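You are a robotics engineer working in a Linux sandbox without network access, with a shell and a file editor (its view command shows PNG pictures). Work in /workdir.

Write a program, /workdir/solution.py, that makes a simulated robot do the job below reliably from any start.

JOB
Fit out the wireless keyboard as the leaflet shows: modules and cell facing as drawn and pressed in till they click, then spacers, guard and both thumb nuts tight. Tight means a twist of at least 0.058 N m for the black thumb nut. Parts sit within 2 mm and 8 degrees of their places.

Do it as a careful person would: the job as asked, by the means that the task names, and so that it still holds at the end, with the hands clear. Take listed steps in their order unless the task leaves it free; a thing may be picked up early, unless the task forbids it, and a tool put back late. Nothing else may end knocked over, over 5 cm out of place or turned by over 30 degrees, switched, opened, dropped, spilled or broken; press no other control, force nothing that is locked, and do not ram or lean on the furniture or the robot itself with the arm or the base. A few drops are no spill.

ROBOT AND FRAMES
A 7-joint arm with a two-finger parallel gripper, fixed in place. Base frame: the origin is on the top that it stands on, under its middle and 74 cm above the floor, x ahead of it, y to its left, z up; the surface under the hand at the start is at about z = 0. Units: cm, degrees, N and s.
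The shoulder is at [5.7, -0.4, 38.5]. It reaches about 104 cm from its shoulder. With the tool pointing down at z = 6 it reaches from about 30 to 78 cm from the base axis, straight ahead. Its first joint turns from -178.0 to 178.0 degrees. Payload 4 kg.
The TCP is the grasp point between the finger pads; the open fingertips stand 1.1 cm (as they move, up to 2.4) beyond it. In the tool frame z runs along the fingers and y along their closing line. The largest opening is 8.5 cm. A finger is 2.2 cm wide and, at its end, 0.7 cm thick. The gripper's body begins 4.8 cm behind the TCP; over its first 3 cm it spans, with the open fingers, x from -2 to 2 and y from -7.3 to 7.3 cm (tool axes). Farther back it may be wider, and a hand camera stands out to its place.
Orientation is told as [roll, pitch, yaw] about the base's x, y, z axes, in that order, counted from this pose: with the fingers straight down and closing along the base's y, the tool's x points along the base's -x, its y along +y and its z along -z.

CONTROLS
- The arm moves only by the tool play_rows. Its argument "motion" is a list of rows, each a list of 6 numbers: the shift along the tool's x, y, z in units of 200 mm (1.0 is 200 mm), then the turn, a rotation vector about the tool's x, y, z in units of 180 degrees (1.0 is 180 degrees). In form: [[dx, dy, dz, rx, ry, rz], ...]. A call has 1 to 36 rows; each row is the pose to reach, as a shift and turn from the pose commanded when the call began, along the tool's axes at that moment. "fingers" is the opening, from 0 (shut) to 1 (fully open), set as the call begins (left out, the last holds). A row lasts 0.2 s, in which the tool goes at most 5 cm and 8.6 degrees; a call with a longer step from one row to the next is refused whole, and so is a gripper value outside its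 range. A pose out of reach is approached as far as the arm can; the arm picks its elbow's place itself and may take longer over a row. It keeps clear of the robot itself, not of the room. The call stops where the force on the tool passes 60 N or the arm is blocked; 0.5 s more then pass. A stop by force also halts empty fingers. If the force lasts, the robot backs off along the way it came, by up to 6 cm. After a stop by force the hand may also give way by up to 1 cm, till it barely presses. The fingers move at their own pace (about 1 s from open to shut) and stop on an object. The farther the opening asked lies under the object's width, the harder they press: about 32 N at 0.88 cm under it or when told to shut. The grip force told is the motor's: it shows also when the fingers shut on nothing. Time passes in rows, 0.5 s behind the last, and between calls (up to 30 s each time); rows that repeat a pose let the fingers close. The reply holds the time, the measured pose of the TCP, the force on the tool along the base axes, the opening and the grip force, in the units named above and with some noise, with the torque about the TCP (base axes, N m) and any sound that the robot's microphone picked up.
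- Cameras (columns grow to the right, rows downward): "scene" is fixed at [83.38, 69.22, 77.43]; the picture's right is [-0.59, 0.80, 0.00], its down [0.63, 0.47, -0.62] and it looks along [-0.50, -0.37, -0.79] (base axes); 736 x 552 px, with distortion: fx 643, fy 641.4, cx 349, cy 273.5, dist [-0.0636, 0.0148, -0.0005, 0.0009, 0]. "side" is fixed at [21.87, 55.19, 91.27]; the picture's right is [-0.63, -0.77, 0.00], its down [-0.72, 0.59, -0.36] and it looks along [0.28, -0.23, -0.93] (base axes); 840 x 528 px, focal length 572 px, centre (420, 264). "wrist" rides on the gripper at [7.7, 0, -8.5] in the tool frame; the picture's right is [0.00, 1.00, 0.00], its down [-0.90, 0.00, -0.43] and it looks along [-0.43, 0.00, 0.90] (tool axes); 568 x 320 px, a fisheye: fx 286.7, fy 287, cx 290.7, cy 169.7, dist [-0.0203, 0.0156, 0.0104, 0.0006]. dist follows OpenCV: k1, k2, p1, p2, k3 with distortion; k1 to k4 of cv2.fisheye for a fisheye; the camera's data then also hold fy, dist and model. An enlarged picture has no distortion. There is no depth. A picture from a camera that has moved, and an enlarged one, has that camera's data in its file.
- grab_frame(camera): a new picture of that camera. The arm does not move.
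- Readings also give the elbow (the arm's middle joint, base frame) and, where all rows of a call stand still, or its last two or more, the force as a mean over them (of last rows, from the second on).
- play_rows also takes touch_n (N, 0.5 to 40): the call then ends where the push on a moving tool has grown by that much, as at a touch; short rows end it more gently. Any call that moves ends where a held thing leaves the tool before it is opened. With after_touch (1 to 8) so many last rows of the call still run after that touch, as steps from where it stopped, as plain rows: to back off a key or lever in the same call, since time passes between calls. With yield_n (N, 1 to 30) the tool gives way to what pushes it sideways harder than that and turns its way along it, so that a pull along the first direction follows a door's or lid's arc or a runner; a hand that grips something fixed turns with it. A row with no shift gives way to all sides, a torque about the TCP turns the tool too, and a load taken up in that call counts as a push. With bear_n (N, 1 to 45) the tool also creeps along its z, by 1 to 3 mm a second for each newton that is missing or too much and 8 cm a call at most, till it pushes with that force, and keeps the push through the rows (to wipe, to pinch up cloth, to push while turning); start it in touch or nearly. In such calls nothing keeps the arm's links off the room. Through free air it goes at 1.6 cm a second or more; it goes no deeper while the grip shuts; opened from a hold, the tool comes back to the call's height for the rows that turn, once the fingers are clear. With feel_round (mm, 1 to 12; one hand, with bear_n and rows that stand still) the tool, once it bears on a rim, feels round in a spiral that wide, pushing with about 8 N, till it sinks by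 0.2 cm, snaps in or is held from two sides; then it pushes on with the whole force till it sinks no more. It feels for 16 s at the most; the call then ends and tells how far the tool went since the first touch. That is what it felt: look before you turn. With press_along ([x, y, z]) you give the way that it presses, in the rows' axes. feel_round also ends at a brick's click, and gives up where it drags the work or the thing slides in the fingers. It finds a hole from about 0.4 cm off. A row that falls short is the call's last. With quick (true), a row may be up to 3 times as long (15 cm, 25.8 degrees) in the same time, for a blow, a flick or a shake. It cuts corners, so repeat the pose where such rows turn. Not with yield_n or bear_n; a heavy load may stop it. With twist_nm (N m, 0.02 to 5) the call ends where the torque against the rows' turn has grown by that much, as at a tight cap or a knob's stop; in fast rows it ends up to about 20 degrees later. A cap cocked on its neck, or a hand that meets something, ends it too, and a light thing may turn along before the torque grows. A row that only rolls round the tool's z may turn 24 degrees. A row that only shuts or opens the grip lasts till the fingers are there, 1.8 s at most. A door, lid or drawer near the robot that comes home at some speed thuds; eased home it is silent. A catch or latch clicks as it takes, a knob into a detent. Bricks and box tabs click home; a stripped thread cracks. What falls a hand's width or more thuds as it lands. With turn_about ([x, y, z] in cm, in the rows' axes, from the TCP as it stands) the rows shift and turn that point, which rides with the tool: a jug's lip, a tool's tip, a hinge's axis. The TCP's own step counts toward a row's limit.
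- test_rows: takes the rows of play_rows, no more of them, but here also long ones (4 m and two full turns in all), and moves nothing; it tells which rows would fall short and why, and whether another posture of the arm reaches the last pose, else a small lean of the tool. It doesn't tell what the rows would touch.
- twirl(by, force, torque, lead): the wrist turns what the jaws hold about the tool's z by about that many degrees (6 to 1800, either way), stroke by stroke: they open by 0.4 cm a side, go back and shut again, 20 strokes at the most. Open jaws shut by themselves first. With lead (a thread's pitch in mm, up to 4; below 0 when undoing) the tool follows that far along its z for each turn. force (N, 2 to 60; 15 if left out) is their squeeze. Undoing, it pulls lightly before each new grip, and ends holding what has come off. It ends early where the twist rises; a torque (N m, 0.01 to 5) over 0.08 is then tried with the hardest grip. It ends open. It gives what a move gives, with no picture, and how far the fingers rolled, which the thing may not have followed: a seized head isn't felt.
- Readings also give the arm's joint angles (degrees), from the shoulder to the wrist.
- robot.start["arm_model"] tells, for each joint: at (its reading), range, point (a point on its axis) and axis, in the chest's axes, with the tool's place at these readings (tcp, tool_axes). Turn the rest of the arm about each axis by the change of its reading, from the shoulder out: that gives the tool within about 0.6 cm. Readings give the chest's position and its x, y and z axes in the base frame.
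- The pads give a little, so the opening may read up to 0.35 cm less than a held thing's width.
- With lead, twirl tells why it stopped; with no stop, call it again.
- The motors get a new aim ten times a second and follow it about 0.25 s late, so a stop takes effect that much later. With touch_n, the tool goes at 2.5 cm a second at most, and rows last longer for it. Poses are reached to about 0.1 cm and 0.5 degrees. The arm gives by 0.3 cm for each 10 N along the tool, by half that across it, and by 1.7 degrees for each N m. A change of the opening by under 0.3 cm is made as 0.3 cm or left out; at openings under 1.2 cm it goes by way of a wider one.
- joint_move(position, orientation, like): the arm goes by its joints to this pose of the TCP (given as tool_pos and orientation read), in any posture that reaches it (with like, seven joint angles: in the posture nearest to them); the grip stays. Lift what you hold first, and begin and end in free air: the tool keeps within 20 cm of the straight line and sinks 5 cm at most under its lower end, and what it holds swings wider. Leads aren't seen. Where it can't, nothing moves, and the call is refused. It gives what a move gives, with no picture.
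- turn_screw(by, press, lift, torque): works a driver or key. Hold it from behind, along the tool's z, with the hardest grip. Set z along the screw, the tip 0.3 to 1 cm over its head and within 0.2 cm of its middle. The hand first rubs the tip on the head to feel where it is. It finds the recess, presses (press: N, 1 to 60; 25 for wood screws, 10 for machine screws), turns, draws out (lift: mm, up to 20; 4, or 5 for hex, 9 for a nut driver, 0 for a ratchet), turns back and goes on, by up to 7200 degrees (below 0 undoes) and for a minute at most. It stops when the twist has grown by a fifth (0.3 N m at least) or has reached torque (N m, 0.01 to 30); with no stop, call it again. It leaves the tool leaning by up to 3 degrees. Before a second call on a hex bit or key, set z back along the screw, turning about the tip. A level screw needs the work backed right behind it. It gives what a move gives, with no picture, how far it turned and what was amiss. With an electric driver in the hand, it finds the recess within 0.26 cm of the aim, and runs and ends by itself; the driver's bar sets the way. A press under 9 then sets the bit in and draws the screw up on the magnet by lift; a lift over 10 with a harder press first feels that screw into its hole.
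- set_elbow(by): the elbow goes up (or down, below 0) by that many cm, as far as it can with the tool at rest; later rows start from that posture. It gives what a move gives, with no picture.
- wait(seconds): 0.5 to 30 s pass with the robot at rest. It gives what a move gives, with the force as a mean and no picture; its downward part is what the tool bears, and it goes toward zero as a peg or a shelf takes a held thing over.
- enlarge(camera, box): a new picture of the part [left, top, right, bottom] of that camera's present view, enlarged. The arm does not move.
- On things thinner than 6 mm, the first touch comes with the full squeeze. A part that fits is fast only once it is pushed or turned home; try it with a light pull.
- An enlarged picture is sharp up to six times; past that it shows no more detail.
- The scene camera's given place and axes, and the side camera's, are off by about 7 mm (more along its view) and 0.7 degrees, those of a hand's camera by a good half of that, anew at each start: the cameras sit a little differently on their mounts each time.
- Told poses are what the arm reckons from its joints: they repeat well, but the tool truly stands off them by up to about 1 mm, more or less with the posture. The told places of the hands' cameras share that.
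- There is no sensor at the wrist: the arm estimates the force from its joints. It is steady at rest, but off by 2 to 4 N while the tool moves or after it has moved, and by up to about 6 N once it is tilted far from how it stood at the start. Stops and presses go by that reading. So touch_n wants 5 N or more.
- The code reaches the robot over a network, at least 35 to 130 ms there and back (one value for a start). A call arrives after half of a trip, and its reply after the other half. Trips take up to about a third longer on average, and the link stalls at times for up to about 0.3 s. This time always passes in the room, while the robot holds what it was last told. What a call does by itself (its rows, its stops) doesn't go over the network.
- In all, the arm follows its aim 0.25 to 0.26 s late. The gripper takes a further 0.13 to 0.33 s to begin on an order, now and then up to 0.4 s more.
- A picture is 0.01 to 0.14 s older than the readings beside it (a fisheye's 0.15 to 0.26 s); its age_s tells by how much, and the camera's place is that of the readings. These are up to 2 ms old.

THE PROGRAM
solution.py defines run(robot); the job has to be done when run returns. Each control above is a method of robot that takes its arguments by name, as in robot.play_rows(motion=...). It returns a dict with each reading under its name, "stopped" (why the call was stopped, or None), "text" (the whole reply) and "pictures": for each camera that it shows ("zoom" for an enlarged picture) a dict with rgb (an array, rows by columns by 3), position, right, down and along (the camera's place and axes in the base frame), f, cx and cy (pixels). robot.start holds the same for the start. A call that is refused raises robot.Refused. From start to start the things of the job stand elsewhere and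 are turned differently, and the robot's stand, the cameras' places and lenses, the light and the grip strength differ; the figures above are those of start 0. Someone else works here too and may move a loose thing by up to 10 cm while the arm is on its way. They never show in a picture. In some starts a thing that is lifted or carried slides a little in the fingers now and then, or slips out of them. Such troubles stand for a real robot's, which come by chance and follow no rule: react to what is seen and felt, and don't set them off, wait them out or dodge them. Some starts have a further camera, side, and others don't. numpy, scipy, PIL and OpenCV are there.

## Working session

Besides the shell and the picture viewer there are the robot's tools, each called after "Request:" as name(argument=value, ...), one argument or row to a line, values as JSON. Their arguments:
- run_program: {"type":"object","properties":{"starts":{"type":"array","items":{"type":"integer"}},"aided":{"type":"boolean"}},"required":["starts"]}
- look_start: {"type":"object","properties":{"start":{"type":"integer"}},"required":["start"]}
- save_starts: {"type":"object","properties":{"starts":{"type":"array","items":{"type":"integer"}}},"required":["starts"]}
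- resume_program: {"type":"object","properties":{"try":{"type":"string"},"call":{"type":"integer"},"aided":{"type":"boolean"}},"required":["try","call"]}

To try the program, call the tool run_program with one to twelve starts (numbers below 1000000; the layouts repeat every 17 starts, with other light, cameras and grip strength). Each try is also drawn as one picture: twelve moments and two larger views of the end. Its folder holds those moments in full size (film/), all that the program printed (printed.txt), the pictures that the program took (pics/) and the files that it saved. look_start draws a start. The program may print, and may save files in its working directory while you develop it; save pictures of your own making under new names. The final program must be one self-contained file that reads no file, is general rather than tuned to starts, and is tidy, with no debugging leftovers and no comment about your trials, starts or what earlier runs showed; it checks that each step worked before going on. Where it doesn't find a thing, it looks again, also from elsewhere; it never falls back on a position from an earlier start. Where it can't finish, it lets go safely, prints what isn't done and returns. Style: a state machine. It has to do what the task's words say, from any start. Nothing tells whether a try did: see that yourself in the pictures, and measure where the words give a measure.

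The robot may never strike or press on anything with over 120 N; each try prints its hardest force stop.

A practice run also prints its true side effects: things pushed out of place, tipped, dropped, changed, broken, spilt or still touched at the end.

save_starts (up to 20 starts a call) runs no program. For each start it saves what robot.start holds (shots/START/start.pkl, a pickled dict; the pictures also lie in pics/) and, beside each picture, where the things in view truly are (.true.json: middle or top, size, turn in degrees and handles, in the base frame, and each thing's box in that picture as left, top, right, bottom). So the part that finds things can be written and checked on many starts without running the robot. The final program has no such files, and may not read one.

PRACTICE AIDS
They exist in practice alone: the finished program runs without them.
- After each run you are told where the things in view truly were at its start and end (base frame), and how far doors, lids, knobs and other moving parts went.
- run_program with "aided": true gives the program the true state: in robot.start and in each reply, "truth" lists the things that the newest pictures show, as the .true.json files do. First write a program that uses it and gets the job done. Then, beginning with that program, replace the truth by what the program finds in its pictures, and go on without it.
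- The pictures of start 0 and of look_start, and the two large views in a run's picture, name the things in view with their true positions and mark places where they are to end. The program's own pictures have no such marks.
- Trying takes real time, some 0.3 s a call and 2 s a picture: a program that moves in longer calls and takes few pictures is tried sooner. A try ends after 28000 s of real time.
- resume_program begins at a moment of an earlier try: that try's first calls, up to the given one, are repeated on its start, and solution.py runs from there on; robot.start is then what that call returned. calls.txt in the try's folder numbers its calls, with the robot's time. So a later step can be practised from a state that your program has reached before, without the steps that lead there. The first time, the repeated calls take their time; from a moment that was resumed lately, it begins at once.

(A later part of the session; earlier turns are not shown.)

Request:
run_program(
  starts=[220,221,222,223,224,225,226,227,228,229,230,231],
)

```text
start 220: the program ran to its end; ended at 1090 s after 412 calls; force stops 0; side effects: none; picture: runs/072_start220/film.png
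truly, at the start (base frame, cm): clear guard plate middle [42.2, 21.4, 1.9], turned 45.0 degrees; brass spacer middle [53.8, 31.3, 2.0], turned 65.0 degrees; brass spacer middle [62.5, 27.9, 2.0], turned 46.0 degrees; blue controller module middle [36.8, -2.1, 1.6], turned 94.0 degrees; red radio module middle [41.8, -4.7, 1.6], turned -50.0 degrees; purple display module middle [33.7, -7.8, 1.6], turned 166.0 degrees; green cell middle [45.9, -0.8, 1.7], turned -124.0 degrees; black thumb nut middle [67.7, 24.8, 1.7], turned -55.0 degrees; black thumb nut middle [54.4, 37.5, 1.7], turned -10.0 degrees; wireless keyboard middle [51.2, 12.4, 3.0], turned 45.0 degrees; green kit board middle [48.2, 15.4, 1.0], turned 45.0 degrees
truly, at the end (base frame, cm): clear guard plate middle [48.7, 15.0, 4.3], turned 45.0 degrees; brass spacer middle [42.1, 8.4, 3.2], turned 46.0 degrees; brass spacer middle [55.3, 21.7, 3.2], turned 44.0 degrees; blue controller module middle [47.5, 13.9, 2.9], turned 45.0 degrees; red radio module middle [50.3, 16.6, 2.9], turned 45.0 degrees; purple display module middle [52.9, 19.2, 2.9], turned 45.0 degrees; green cell middle [44.6, 10.9, 3.1], turned 45.0 degrees; black thumb nut middle [55.3, 21.7, 5.1], turned -92.0 degrees; black thumb nut middle [42.0, 8.4, 5.1], turned -50.0 degrees; wireless keyboard middle [51.2, 12.5, 3.0], turned 45.0 degrees; green kit board middle [48.2, 15.4, 1.0], turned 45.0 degrees; leaflet middle [26.3, 29.9, 13.3], turned 45.0 degrees
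The keyboard is fitted out.

start 221: the program ran to its end; ended at 1296 s after 511 calls; force stops 0; side effects: none; picture: runs/072_start221/film.png
truly, at the start (base frame, cm): clear guard plate middle [45.0, 24.7, 1.9], turned 180.0 degrees; brass spacer middle [31.9, 31.4, 2.0], turned -162.0 degrees; brass spacer middle [31.8, 38.6, 2.0], turned -14.0 degrees; blue controller module middle [65.9, 43.3, 1.6], turned 28.0 degrees; red radio module middle [61.1, 24.4, 1.6], turned -95.0 degrees; purple display module middle [66.6, 18.6, 0.6], turned 94.0 degrees; green cell middle [58.6, 32.2, 1.7], turned -168.0 degrees; black thumb nut middle [21.4, 44.3, 1.7], turned -78.0 degrees; black thumb nut middle [32.2, 35.1, 1.7], turned 78.0 degrees; wireless keyboard middle [45.0, 37.4, 3.0], turned 180.0 degrees; green kit board middle [45.0, 33.2, 1.0], turned 180.0 degrees; leaflet middle [45.2, 6.6, 13.3], turned -176.0 degrees
truly, at the end (base frame, cm): clear guard plate middle [45.0, 33.9, 4.3], turned 180.0 degrees; brass spacer middle [54.4, 33.9, 3.2], turned 179.0 degrees; brass spacer middle [35.6, 33.9, 3.2], turned 0.0 degrees; blue controller module middle [46.6, 33.8, 3.0], turned 180.0 degrees; red radio module middle [42.7, 33.9, 2.9], turned 180.0 degrees; purple display module middle [39.0, 33.9, 2.9], turned 180.0 degrees; green cell middle [50.8, 33.8, 3.1], turned 180.0 degrees; black thumb nut middle [35.6, 33.9, 5.1], turned -118.0 degrees; black thumb nut middle [54.4, 33.8, 5.1], turned -176.0 degrees; wireless keyboard middle [45.0, 37.4, 3.0], turned 180.0 degrees; green kit board middle [45.0, 33.2, 1.0], turned 180.0 degrees; leaflet middle [45.2, 6.6, 13.3], turned -176.0 degrees
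The keyboard is fitted out.

start 222: the program ran to its end; ended at 1121 s after 469 calls; force stops 0; side effects: none; picture: runs/072_start222/film.png
truly, at the start (base frame, cm): clear guard plate middle [45.0, 24.7, 1.9], turned 180.0 degrees; brass spacer middle [27.9, 22.9, 2.0], turned 25.0 degrees; brass spacer middle [20.6, 41.6, 2.0], turned 60.0 degrees; blue controller module middle [65.1, 42.6, 1.6], turned -6.0 degrees; red radio module middle [59.3, 23.9, 1.6], turned 10.0 degrees; purple display module middle [70.6, 41.0, 1.6], turned 88.0 degrees; green cell middle [59.4, 36.9, 1.7], turned 11.0 degrees; black thumb nut middle [29.1, 43.0, 1.7], turned 169.0 degrees; black thumb nut middle [21.6, 32.4, 1.7], turned 159.0 degrees; leaflet middle [53.6, 6.2, 13.3], turned -171.0 degrees; green kit board middle [45.0, 33.2, 1.0], turned 180.0 degrees; wireless keyboard middle [45.0, 37.4, 3.0], turned 180.0 degrees
truly, at the end (base frame, cm): clear guard plate middle [45.1, 33.8, 4.3], turned -180.0 degrees; brass spacer middle [54.5, 33.8, 3.2], turned 0.0 degrees; brass spacer middle [35.7, 33.8, 3.2], turned 60.0 degrees; blue controller module middle [46.6, 33.8, 3.0], turned 180.0 degrees; red radio module middle [42.7, 33.8, 2.9], turned 180.0 degrees; purple display module middle [39.0, 33.8, 2.9], turned 180.0 degrees; green cell middle [50.8, 33.8, 3.1], turned 180.0 degrees; black thumb nut middle [35.6, 33.8, 5.1], turned 123.0 degrees; black thumb nut middle [54.4, 33.8, 5.1], turned 116.0 degrees; wireless keyboard middle [45.0, 37.4, 3.0], turned -180.0 degrees; green kit board middle [45.0, 33.2, 1.0], turned 180.0 degrees; leaflet middle [53.6, 6.2, 13.3], turned -171.0 degrees
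The keyboard is fitted out.

start 223: the program ran to its end; ended at 1441 s after 617 calls; force stops 0; side effects: none; picture: runs/072_start223/film.png
truly, at the start (base frame, cm): clear guard plate middle [49.3, 14.4, 1.9], turned 45.0 degrees; brass spacer middle [56.1, 28.6, 0.5], turned 21.0 degrees; brass spacer middle [80.4, 17.6, 2.0], turned 76.0 degrees; blue controller module middle [38.3, -6.3, 1.6], turned 161.0 degrees; red radio module middle [52.7, -13.8, 0.6], turned 138.0 degrees; purple display module middle [44.6, -6.9, 1.6], turned 55.0 degrees; green cell middle [45.8, -0.8, 1.7], turned -146.0 degrees; black thumb nut middle [67.2, 31.0, 1.7], turned -34.0 degrees; black thumb nut middle [69.8, 25.0, 1.7], turned -58.0 degrees; leaflet middle [37.0, 27.3, 13.3], turned 43.0 degrees; green kit board middle [55.3, 8.3, 1.0], turned 45.0 degrees; wireless keyboard middle [58.3, 5.4, 3.0], turned 45.0 degrees
truly, at the end (base frame, cm): clear guard plate middle [55.7, 7.9, 4.3], turned 45.0 degrees; brass spacer middle [49.0, 1.3, 3.2], turned -74.0 degrees; brass spacer middle [62.3, 14.6, 3.2], turned 44.0 degrees; blue controller module middle [54.5, 6.8, 3.0], turned 45.0 degrees; red radio module middle [57.3, 9.6, 2.9], turned 45.0 degrees; purple display module middle [59.9, 12.2, 2.9], turned 45.0 degrees; green cell middle [51.6, 3.8, 3.1], turned 45.0 degrees; black thumb nut middle [49.0, 1.3, 5.1], turned -71.0 degrees; black thumb nut middle [62.3, 14.6, 5.1], turned -94.0 degrees; wireless keyboard middle [58.2, 5.4, 3.0], turned 45.0 degrees; green kit board middle [55.3, 8.3, 1.0], turned 45.0 degrees; leaflet middle [37.0, 27.3, 13.3], turned 43.0 degrees
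pick: the red module is not where it was
lay_down: stopped in row 20: the held thing left the tool; the commanded pose is now the measured one
The keyboard is fitted out.

start 224: the program ran to its end; ended at 1256 s after 536 calls; force stops 0; side effects: none; picture: runs/072_start224/film.png
truly, at the start (base frame, cm): clear guard plate middle [45.0, 24.7, 1.9], turned 180.0 degrees; brass spacer middle [30.2, 43.6, 2.0], turned -84.0 degrees; brass spacer middle [32.7, 30.2, 2.0], turned 75.0 degrees; blue controller module middle [66.5, 43.7, 1.6], turned 13.0 degrees; red radio module middle [66.5, 26.6, 1.6], turned 127.0 degrees; purple display module middle [67.1, 34.2, 1.6], turned -102.0 degrees; green cell middle [60.1, 42.8, 1.7], turned -130.0 degrees; black thumb nut middle [24.4, 33.9, 1.7], turned -13.0 degrees; black thumb nut middle [20.9, 33.6, 1.7], turned 41.0 degrees; leaflet middle [51.7, 7.6, 13.3], turned -176.0 degrees; green kit board middle [45.0, 33.2, 1.0], turned 180.0 degrees; wireless keyboard middle [45.0, 37.4, 3.0], turned 180.0 degrees
truly, at the end (base frame, cm): clear guard plate middle [45.0, 33.8, 4.3], turned -180.0 degrees; brass spacer middle [35.6, 33.8, 3.2], turned -60.0 degrees; brass spacer middle [54.4, 33.7, 3.2], turned -170.0 degrees; blue controller module middle [46.6, 33.8, 3.0], turned 180.0 degrees; red radio module middle [42.7, 33.8, 2.9], turned 180.0 degrees; purple display module middle [39.0, 33.8, 2.9], turned -180.0 degrees; green cell middle [50.8, 33.8, 3.1], turned -180.0 degrees; black thumb nut middle [35.6, 33.8, 5.1], turned -53.0 degrees; black thumb nut middle [54.4, 33.8, 5.1], turned 0.0 degrees; wireless keyboard middle [45.0, 37.4, 3.0], turned 180.0 degrees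; green kit board middle [45.0, 33.2, 1.0], turned -180.0 degrees; leaflet middle [51.7, 7.6, 13.3], turned -176.0 degrees
pick: the purple module was not made out between the fingers
pick: the left spacer is not where it was
The keyboard is fitted out.

start 225: the program ran to its end; ended at 1256 s after 536 calls; force stops 0; side effects: none; picture: runs/072_start225/film.png
truly, at the start (base frame, cm): clear guard plate middle [49.3, 14.4, 1.9], turned 45.0 degrees; brass spacer middle [74.2, 18.0, 2.0], turned 69.0 degrees; brass spacer middle [67.3, 16.0, 2.0], turned -175.0 degrees; blue controller module middle [32.9, 1.1, 1.6], turned -7.0 degrees; red radio module middle [45.7, -13.9, 1.6], turned 49.0 degrees; purple display module middle [40.4, -19.8, 0.6], turned -98.0 degrees; green cell middle [46.6, -5.5, 1.7], turned -64.0 degrees; black thumb nut middle [75.5, 23.1, 1.7], turned -21.0 degrees; black thumb nut middle [71.1, 25.0, 1.7], turned 65.0 degrees; leaflet middle [45.5, 33.9, 13.3], turned 39.0 degrees
truly, at the end (base frame, cm): clear guard plate middle [55.7, 7.9, 4.3], turned 45.0 degrees; brass spacer middle [49.1, 1.2, 3.2], turned 45.0 degrees; brass spacer middle [62.4, 14.5, 3.2], turned -135.0 degrees; blue controller module middle [54.6, 6.8, 3.0], turned 45.0 degrees; red radio module middle [57.4, 9.5, 2.9], turned 45.0 degrees; purple display module middle [60.0, 12.1, 2.9], turned 45.0 degrees; green cell middle [51.6, 3.8, 3.1], turned 45.0 degrees; black thumb nut middle [49.1, 1.2, 5.1], turned -67.0 degrees; black thumb nut middle [62.4, 14.6, 5.1], turned 27.0 degrees; wireless keyboard middle [58.3, 5.4, 3.0], turned 45.0 degrees; green kit board middle [55.3, 8.3, 1.0], turned 45.0 degrees; leaflet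 middle [45.5, 33.9, 13.3], turned 39.0 degrees
The keyboard is fitted out.

start 226: the program ran to its end; ended at 1297 s after 543 calls; force stops 0; side effects: none; picture: runs/072_start226/film.png
truly, at the start (base frame, cm): clear guard plate middle [49.3, 14.4, 1.9], turned 45.0 degrees; brass spacer middle [61.7, 32.0, 1.1], turned 171.0 degrees; brass spacer middle [73.5, 12.9, 2.0], turned 26.0 degrees; blue controller module middle [41.3, -2.4, 1.6], turned -127.0 degrees; red radio module middle [39.1, 2.8, 1.6], turned -81.0 degrees; purple display module middle [30.8, 1.6, 1.0], turned -92.0 degrees; green cell middle [45.7, -6.9, 1.7], turned 45.0 degrees; black thumb nut middle [68.2, 22.6, 1.7], turned 153.0 degrees; black thumb nut middle [68.9, 12.7, 1.7], turned -41.0 degrees; leaflet middle [43.6, 32.6, 13.3], turned 42.0 degrees; green kit board middle [55.3, 8.3, 1.0], turned 45.0 degrees; wireless keyboard middle [58.3, 5.4, 3.0], turned 45.0 degrees
truly, at the end (base frame, cm): clear guard plate middle [55.7, 7.9, 4.3], turned 45.0 degrees; brass spacer middle [49.0, 1.3, 3.2], turned -15.0 degrees; brass spacer middle [62.3, 14.6, 3.2], turned 45.0 degrees; blue controller module middle [54.5, 6.8, 3.0], turned 45.0 degrees; red radio module middle [57.3, 9.6, 2.9], turned 45.0 degrees; purple display module middle [59.9, 12.2, 2.9], turned 45.0 degrees; green cell middle [51.6, 3.8, 3.1], turned 45.0 degrees; black thumb nut middle [49.1, 1.3, 5.1], turned 115.0 degrees; black thumb nut middle [62.3, 14.6, 5.1], turned -78.0 degrees; wireless keyboard middle [58.2, 5.4, 3.0], turned 45.0 degrees; green kit board middle [55.3, 8.3, 1.0], turned 45.0 degrees; leaflet middle [43.6, 32.6, 13.3], turned 42.0 degrees
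pick: the left spacer is not where it was
The keyboard is fitted out.

start 227: the program ran to its end; ended at 1067 s after 425 calls; force stops 0; side effects: none; picture: runs/072_start227/film.png
truly, at the start (base frame, cm): clear guard plate middle [29.7, 40.0, 1.9], turned 90.0 degrees; brass spacer middle [37.4, 58.0, 2.0], turned -144.0 degrees; brass spacer middle [26.0, 64.3, 1.0], turned -140.0 degrees; blue controller module middle [47.6, 18.2, 1.6], turned 38.0 degrees; red radio module middle [34.7, 25.1, 1.6], turned 151.0 degrees; purple display module middle [26.9, 22.1, 1.6], turned 53.0 degrees; green cell middle [42.2, 22.5, 1.7], turned 90.0 degrees; black thumb nut middle [34.2, 53.1, 1.7], turned -143.0 degrees; black thumb nut middle [30.2, 59.7, 1.7], turned 63.0 degrees; leaflet middle [11.5, 42.4, 13.3], turned 86.0 degrees; green kit board middle [38.2, 40.0, 1.0], turned 90.0 degrees; wireless keyboard middle [42.4, 40.0, 3.0], turned 90.0 degrees
truly, at the end (base frame, cm): clear guard plate middle [38.8, 40.1, 4.3], turned 90.0 degrees; brass spacer middle [38.8, 30.6, 3.2], turned -150.0 degrees; brass spacer middle [38.8, 49.5, 3.2], turned -150.0 degrees; blue controller module middle [38.8, 38.4, 3.0], turned 90.0 degrees; red radio module middle [38.8, 42.3, 2.9], turned 90.0 degrees; purple display module middle [38.8, 46.0, 2.9], turned 90.0 degrees; green cell middle [38.8, 34.2, 3.1], turned 90.0 degrees; black thumb nut middle [38.8, 49.4, 5.1], turned 176.0 degrees; black thumb nut middle [38.8, 30.6, 5.1], turned 31.0 degrees; wireless keyboard middle [42.4, 40.0, 3.0], turned 90.0 degrees; green kit board middle [38.2, 40.0, 1.0], turned 90.0 degrees; leaflet middle [11.5, 42.4, 13.3], turned 86.0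 degrees
The keyboard is fitted out.

start 228: the program ran to its end; ended at 810 s after 334 calls; force stops 0; side effects: none; picture: runs/072_start228/film.png
truly, at the start (base frame, cm): clear guard plate middle [24.7, 45.0, 1.9], turned 90.0 degrees; brass spacer middle [43.0, 61.8, 2.0], turned -100.0 degrees; brass spacer middle [45.6, 70.0, 1.0], turned -52.0 degrees; blue controller module middle [19.2, 29.9, 0.5], turned 170.0 degrees; red radio module middle [43.2, 25.3, 1.6], turned 80.0 degrees; purple display module middle [26.9, 31.1, 1.6], turned -166.0 degrees; green cell middle [42.0, 29.8, 1.7], turned -86.0 degrees; black thumb nut middle [20.2, 67.9, 0.8], turned -90.0 degrees; black thumb nut middle [23.2, 62.1, 1.7], turned -14.0 degrees; leaflet middle [7.3, 48.2, 13.3], turned 92.0 degrees
truly, at the end (base frame, cm): clear guard plate middle [24.7, 45.0, 1.9], turned 90.0 degrees; brass spacer middle [43.0, 61.8, 2.0], turned -100.0 degrees; brass spacer middle [45.6, 70.0, 1.0], turned -52.0 degrees; blue controller module middle [19.2, 29.9, 0.5], turned 170.0 degrees; red radio module middle [43.2, 25.3, 1.6], turned 80.0 degrees; purple display module middle [26.9, 31.1, 1.6], turned -166.0 degrees; green cell middle [42.0, 29.8, 1.7], turned -86.0 degrees; black thumb nut middle [20.2, 67.9, 0.8], turned -90.0 degrees; black thumb nut middle [23.2, 62.1, 1.7], turned -14.0 degrees; wireless keyboard middle [37.4, 45.0, 3.0], turned 90.0 degrees; green kit board middle [33.2, 45.0, 1.0], turned 90.0 degrees; leaflet middle [7.3, 48.2, 13.3], turned 92.0 degrees
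calibrate: the keyboard was not made out from enough sides
calibrate: the keyboard was not made out from enough sides
calibrate: the keyboard was not made out from enough sides
calibrate: the keyboard was not made out from enough sides
calibrate: the keyboard was not made out from enough sides
calibrate: the keyboard was not made out from enough sides
calibrate: the keyboard was not made out from enough sides
calibrate: the keyboard was not made out from enough sides
calibrate: the keyboard was not made out from enough sides
calibrate: the keyboard was not made out from enough sides
calibrate: the keyboard was not made out from enough sides
Not done: blue module, red module, purple module, cell, left spacer, right spacer, guard, left thumb nut, right thumb nut

start 229: the program ran to its end; ended at 1181 s after 496 calls; force stops 0; side effects: none; picture: runs/072_start229/film.png
truly, at the start (base frame, cm): clear guard plate middle [49.3, 14.4, 1.9], turned 45.0 degrees; brass spacer middle [75.7, 14.8, 2.0], turned -135.0 degrees; brass spacer middle [64.1, 27.8, 2.0], turned -148.0 degrees; blue controller module middle [45.6, -11.6, 1.6], turned 62.0 degrees; red radio module middle [37.3, 6.1, 1.6], turned 57.0 degrees; purple display module middle [32.7, -11.1, 0.6], turned -136.0 degrees; green cell middle [44.8, -1.8, 1.7], turned -56.0 degrees; black thumb nut middle [78.7, 17.5, 1.7], turned -159.0 degrees; black thumb nut middle [69.2, 20.0, 1.7], turned -40.0 degrees; wireless keyboard middle [58.3, 5.4, 3.0], turned 45.0 degrees
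truly, at the end (base frame, cm): clear guard plate middle [55.7, 8.0, 4.3], turned 45.0 degrees; brass spacer middle [49.0, 1.2, 3.2], turned -75.0 degrees; brass spacer middle [62.3, 14.6, 3.2], turned -135.0 degrees; blue controller module middle [54.5, 6.8, 3.0], turned 45.0 degrees; red radio module middle [57.3, 9.6, 2.9], turned 45.0 degrees; purple display module middle [59.9, 12.2, 2.9], turned 45.0 degrees; green cell middle [51.6, 3.8, 3.1], turned 45.0 degrees; black thumb nut middle [49.0, 1.3, 5.1], turned 175.0 degrees; black thumb nut middle [62.3, 14.6, 5.1], turned -73.0 degrees; wireless keyboard middle [58.2, 5.4, 3.0], turned 45.0 degrees; green kit board middle [55.3, 8.4, 1.0], turned 45.0 degrees; leaflet middle [36.5, 27.6, 13.3], turned 43.0 degrees
bring: stopped in row 4: the held thing left the tool; the commanded pose is now the measured one
The keyboard is fitted out.

start 230: the program ran to its end; ended at 1279 s after 508 calls; force stops 0; side effects: none; picture: runs/072_start230/film.png
truly, at the start (base frame, cm): clear guard plate middle [45.0, 24.7, 1.9], turned 180.0 degrees; brass spacer middle [21.2, 28.2, 2.0], turned 138.0 degrees; brass spacer middle [32.4, 34.0, 2.0], turned -135.0 degrees; blue controller module middle [63.7, 22.0, 1.6], turned 62.0 degrees; red radio module middle [68.7, 30.3, 1.7], turned -44.0 degrees; purple display module middle [68.6, 47.4, 0.6], turned 89.0 degrees; green cell middle [60.8, 36.3, 1.7], turned 123.0 degrees; black thumb nut middle [24.0, 22.5, 1.7], turned 122.0 degrees; black thumb nut middle [29.0, 38.0, 1.7], turned 105.0 degrees; leaflet middle [52.8, 6.6, 13.3], turned -180.0 degrees; green kit board middle [45.0, 33.2, 1.0], turned 180.0 degrees; wireless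 keyboard middle [45.0, 37.4, 3.0], turned 180.0 degrees
truly, at the end (base frame, cm): clear guard plate middle [45.0, 33.8, 4.3], turned 180.0 degrees; brass spacer middle [54.4, 33.7, 3.2], turned 120.0 degrees; brass spacer middle [35.6, 33.8, 3.2], turned -108.0 degrees; blue controller module middle [46.6, 33.7, 3.0], turned 180.0 degrees; red radio module middle [42.7, 33.8, 2.9], turned 180.0 degrees; purple display module middle [39.0, 33.8, 2.9], turned 180.0 degrees; green cell middle [50.8, 33.8, 3.1], turned 180.0 degrees; black thumb nut middle [54.4, 33.7, 5.1], turned 83.0 degrees; black thumb nut middle [35.6, 33.8, 5.1], turned 68.0 degrees; wireless keyboard middle [45.0, 37.4, 3.0], turned 180.0 degrees; green kit board middle [45.0, 33.2, 1.0], turned -180.0 degrees; leaflet middle [52.8, 6.6, 13.3], turned -180.0 degrees
pick: the blue module is not where it was
The keyboard is fitted out.

start 231: the program ran to its end; ended at 1300 s after 523 calls; force stops 0; side effects: none; picture: runs/072_start231/film.png
truly, at the start (base frame, cm): clear guard plate middle [49.3, 14.4, 1.9], turned 45.0 degrees; brass spacer middle [58.1, 24.0, 2.0], turned 107.0 degrees; brass spacer middle [65.0, 26.8, 2.0], turned 55.0 degrees; blue controller module middle [48.7, -19.1, 0.5], turned -85.0 degrees; red radio module middle [42.6, -8.2, 1.6], turned -145.0 degrees; purple display module middle [29.0, 2.4, 0.6], turned -34.0 degrees; green cell middle [51.1, -7.8, 1.7], turned 162.0 degrees; black thumb nut middle [62.0, 20.4, 1.7], turned -168.0 degrees; black thumb nut middle [71.9, 22.6, 1.7], turned 27.0 degrees; wireless keyboard middle [58.3, 5.4, 3.0], turned 45.0 degrees; green kit board middle [55.3, 8.3, 1.0], turned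 45.0 degrees; leaflet middle [34.8, 25.0, 13.3], turned 49.0 degrees
truly, at the end (base frame, cm): clear guard plate middle [55.8, 7.9, 4.3], turned 45.0 degrees; brass spacer middle [62.3, 14.6, 3.2], turned 92.0 degrees; brass spacer middle [49.1, 1.2, 3.2], turned 59.0 degrees; blue controller module middle [54.6, 6.8, 3.0], turned 45.0 degrees; red radio module middle [57.4, 9.5, 2.9], turned 45.0 degrees; purple display module middle [60.0, 12.2, 2.9], turned 45.0 degrees; green cell middle [51.6, 3.8, 3.1], turned 45.0 degrees; black thumb nut middle [62.4, 14.6, 5.1], turned 152.0 degrees; black thumb nut middle [49.1, 1.3, 5.1], turned -23.0 degrees; wireless keyboard middle [58.3, 5.4, 3.0], turned 45.0 degrees; green kit board middle [55.3, 8.3, 1.0], turned 45.0 degrees; leaflet middle [34.8, 25.0, 13.3], turned 49.0 degrees
The keyboard is fitted out.
```

```bash
cd /workdir; ls; cat src/s5_eyes.py
```

```text
__pycache__
dev
pics
runs
shots
solution.py
src
src_old
start0
v

# ---------------------------------------------------------------- looking

class Eyes:
    """Aims the cameras, and learns how they truly sit on their mounts."""

    def __init__(self, arm, pilot, room):
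        self.arm, self.pilot, self.room = arm, pilot, room
        self.lenses = arm.robot.start["pictures"]
        self.corrections = {camera: np.eye(4) for camera in self.lenses}
        self.white = np.ones(3)
        self.mount = inverse(arm.pose) @ View(self.lenses["wrist"], np.eye(4)).told

    def enlarge(self, camera, corners):
        try:
            picture = self.arm.robot.enlarge(camera=camera, box=[int(round(c)) for c in corners])["pictures"]["zoom"]
        except self.arm.robot.Refused as refusal:
            raise Setback(f"no picture: {refusal}")
        return View(picture, self.corrections[camera], self.white)

    def overview(self, camera):
        return self.enlarge(camera, (0, 0, *self.lenses[camera]["rgb"].shape[1::-1]))

    def snap(self, point, radius):
        """A picture from the hand of what lies within radius of the point."""
        self.arm.rest()
        lens = self.lenses["wrist"]
        size = np.array(lens["rgb"].shape[1::-1])
        local = carry(inverse(self.arm.pose @ self.mount @ self.corrections["wrist"]), point)
        middle = unit(local[:2]) * np.radians(angle(local, Z)) * lens["f"] + [lens["cx"], lens["cy"]]
        half = np.clip(lens["f"] * np.arctan(radius / norm(local)), 47, size.min() / 2)
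        middle = np.clip(middle, half, size - half)
        view = self.enlarge("wrist", np.r_[middle - half, middle + half])
        view.told = self.arm.pose @ self.mount
        view.pose = view.told @ self.corrections["wrist"]
        fingers = Shape([("black", box(*spans)) for spans in finger_boxes(self.arm.opening)], 10)
        view.masks = [(fingers, self.arm.pose)]
        return view

    def stance(self, point, R, distance, up=0.0, aside=0.0):
        """The hand's pose from which the point appears that many degrees off the picture's middle."""
        sight = self.mount[:3, :3] @ turn([up, aside, 0]) @ Z
        return pose(point - R @ (self.mount[:3, 3] + sight * distance), R)

    def vantages(self, point, radius, distance, slope, unlike, apart):
        """The handiest poses, with their postures, that show the point from a side unlike that of the views given."""
        hand, options, best = self.pilot.hand(), [], []
        offsets = list(itertools.product((4, 15), (0, -18, 18))) if radius < 0.3 * distance else [(4, 0)]
        for azimuth, pitch, (up, aside) in itertools.product(range(0, 360, 20), (-15, 0, 15, 30, 50), offsets):
            T = self.stance(point, hand_axes(azimuth, pitch), distance, up, aside)
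            back = carry(T, self.mount[:3, 3]) - point
            if slope[0] <= angle(back, Z) <= slope[1] and 0.38 < self.pilot.kinematics.stretch(T) < 0.98 \
                    and all(abs(wrap(heading(back) - heading(view.eye - point))) >= apart for view in unlike):
                step = gap(self.arm.pose, T)
                options.append((norm(step[3:]) + 2 * norm(step[:3]) + abs(pitch), T, point + back))
        for _, T, eye in sorted(options, key=lambda option: option[0]):
            if len(best) < 6 and self.room.in_sight(eye, point[None]) and self.room.clearance(carry(T, hand)) > 2:
                q = self.pilot.posture(T, self.arm.joints)
                if q is not None:
                    best.append((np.abs(q - self.arm.joints).max() + abs(q[2]), T, q))
        return [option[1:] for option in sorted(best, key=lambda option: option[0])[::3]]

    def look(self, point, radius, distance=19.0, sides=2):
        """Pictures of what lies round the point from several sides, as far as the arm can get there."""
        views = []
        for slope, apart, farther in [((26, 46), 65, 1)] * sides + [((15, 55), 35, 1), ((10, 60), 25, 1.4)]:
            if len(views) < sides and any(self.pilot.gets_to(*place) for place in
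                                          self.vantages(point, radius, distance * farther, slope, views, apart)):
                views.append(self.snap(point, radius))
        return views

    def find_board(self, cameras):
        """The kit's rough pose, from the first of these cameras that shows it."""
        for camera in cameras:
            score, kit = match_board(self.overview(camera))
            note(f"board {camera} score {score:.2f}", kit[:3, 3], heading(kit[:3, 0]))  #dbg
            if score > 0.55:
                return kit
        raise Setback("no camera shows the kit board")

    def find_leaflet(self, kit):
        foot = carry(kit, [0, 19, 5])
        for distance, pitch, azimuth in itertools.product((45, 40, 35), (-22, -12), (-90, -110, -70)):
            T = self.stance(foot, hand_axes(heading(kit[:3, 0]) + azimuth, pitch), distance)
            q = self.pilot.posture(T, self.arm.joints)
            if q is not None and self.room.clearance(carry(T, self.pilot.hand())) > 2 and self.pilot.gets_to(T, q):
                views = [self.snap(foot, 40)]
                guesses = sweep_level(LEAFLET, kit @ pose([0, 17, 0]), views, (15, 6), range(-15, 16))
                fit = firmest(LEAFLET, guesses, views, (6, 4, 3, 2), (1, 1, 0.02, 0.02, 0.02, 2))
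                note(f"leaflet support {fit.support:.2f}", distance, pitch, azimuth)  #dbg
                if fit.support > 0.5:
                    return fit.pose
        raise Setback("the leaflet was not made out")

    def calibrate(self, kit):
        """Views the keyboard from several sides; that gives both its pose and the hand camera's true mount."""
        yaw, sightings = heading(kit[:3, 0]), []
        stances = [(-90, 0, 30)] + [(azimuth, pitch, 21) for azimuth, pitch in
                                    ((-90, -22), (-30, 0), (30, 0), (90, 0), (150, 0), (180, -20), (-150, 0), (-90, 45))]
        while stances:
            middle = carry(kit, [0, ROW, DECK])
            poses = [self.stance(middle, hand_axes(yaw + azimuth, pitch), distance, 6) for azimuth, pitch, distance in stances]
            postures = [self.pilot.posture(T, self.arm.joints) for T in poses]
            k = int(np.argmin([np.inf if q is None else abs(q - self.arm.joints).max() for q in postures])) if sightings else 0
            stances.pop(k)
            if postures[k] is None or self.room.clearance(carry(poses[k], self.pilot.hand())) < 2:
                continue
            self.pilot.travel(poses[k], postures[k])
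            view = self.snap(middle, 8.5 if sightings else 15)
            rough, alike = slide_onto(KEYBOARD, kit, view, 2 if sightings else 7)
            fit = Fit(KEYBOARD, rough, [view], (10, 8, 6, 4, 3, 2), (1, 1, 1, 2, 2, 4))
            if alike > 0.4 and fit.support > 0.4:
                kit = kit if sightings else level(fit.pose, 0)
                sightings.append((view, fit))
        if len(sightings) < 5:
            raise Setback("the keyboard was not made out from enough sides")
        kit, views = self.solve_mount(sightings, kit), [view for view, _ in sightings]
        for reaches in ((10, 8, 6, 4, 3, 2), (5, 3, 2)):
            for view in views:
                view.pose = view.told @ self.corrections["wrist"]
            fits = [Fit(KEYBOARD, kit, [view], reaches, (0.3, 0.3, 0.3, 1, 1, 1)) for view in views]
            best = max(fit.support for fit in fits)
            kit = self.solve_mount([(view, fit) for view, fit in zip(views, fits) if fit.support > 0.85 * best], kit)
        deck = carry(kit, box(np.linspace(-8, 8, 33), (-3.9, -3.6, 1.6), [DECK]))
        colours = np.vstack([view.sample(view.project(deck)[None])[0] for view in views])
        self.white = self.white * np.median(colours / colours[:, 1:2], axis=0)
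        return kit

    def solve_mount(self, sightings, kit):
        play = np.diag(np.square([0.03, 0.03, 0.03, 0.06, 0.06, 0.06]))
        weights = [np.linalg.cholesky(np.linalg.inv(np.linalg.inv(fit.certainty) + play)).T for _, fit in sightings]

        def unpack(x):
            return pose(x[:3], turn(x[3:6])), nudged(kit, x[6:9], Z * x[9])

        def errors(x):
            correction, true_kit = unpack(x)
            return np.concatenate([W @ gap(view.told @ correction @ inverse(view.pose) @ fit.pose, true_kit)
                                   for W, (view, fit) in zip(weights, sightings)] + [x[:6] / 0.5, [unpack(x)[1][2, 3] / 0.1]])

        solved = least_squares(errors, np.zeros(10), loss="soft_l1")
        self.corrections["wrist"], kit = unpack(solved.x)
        return kit
```

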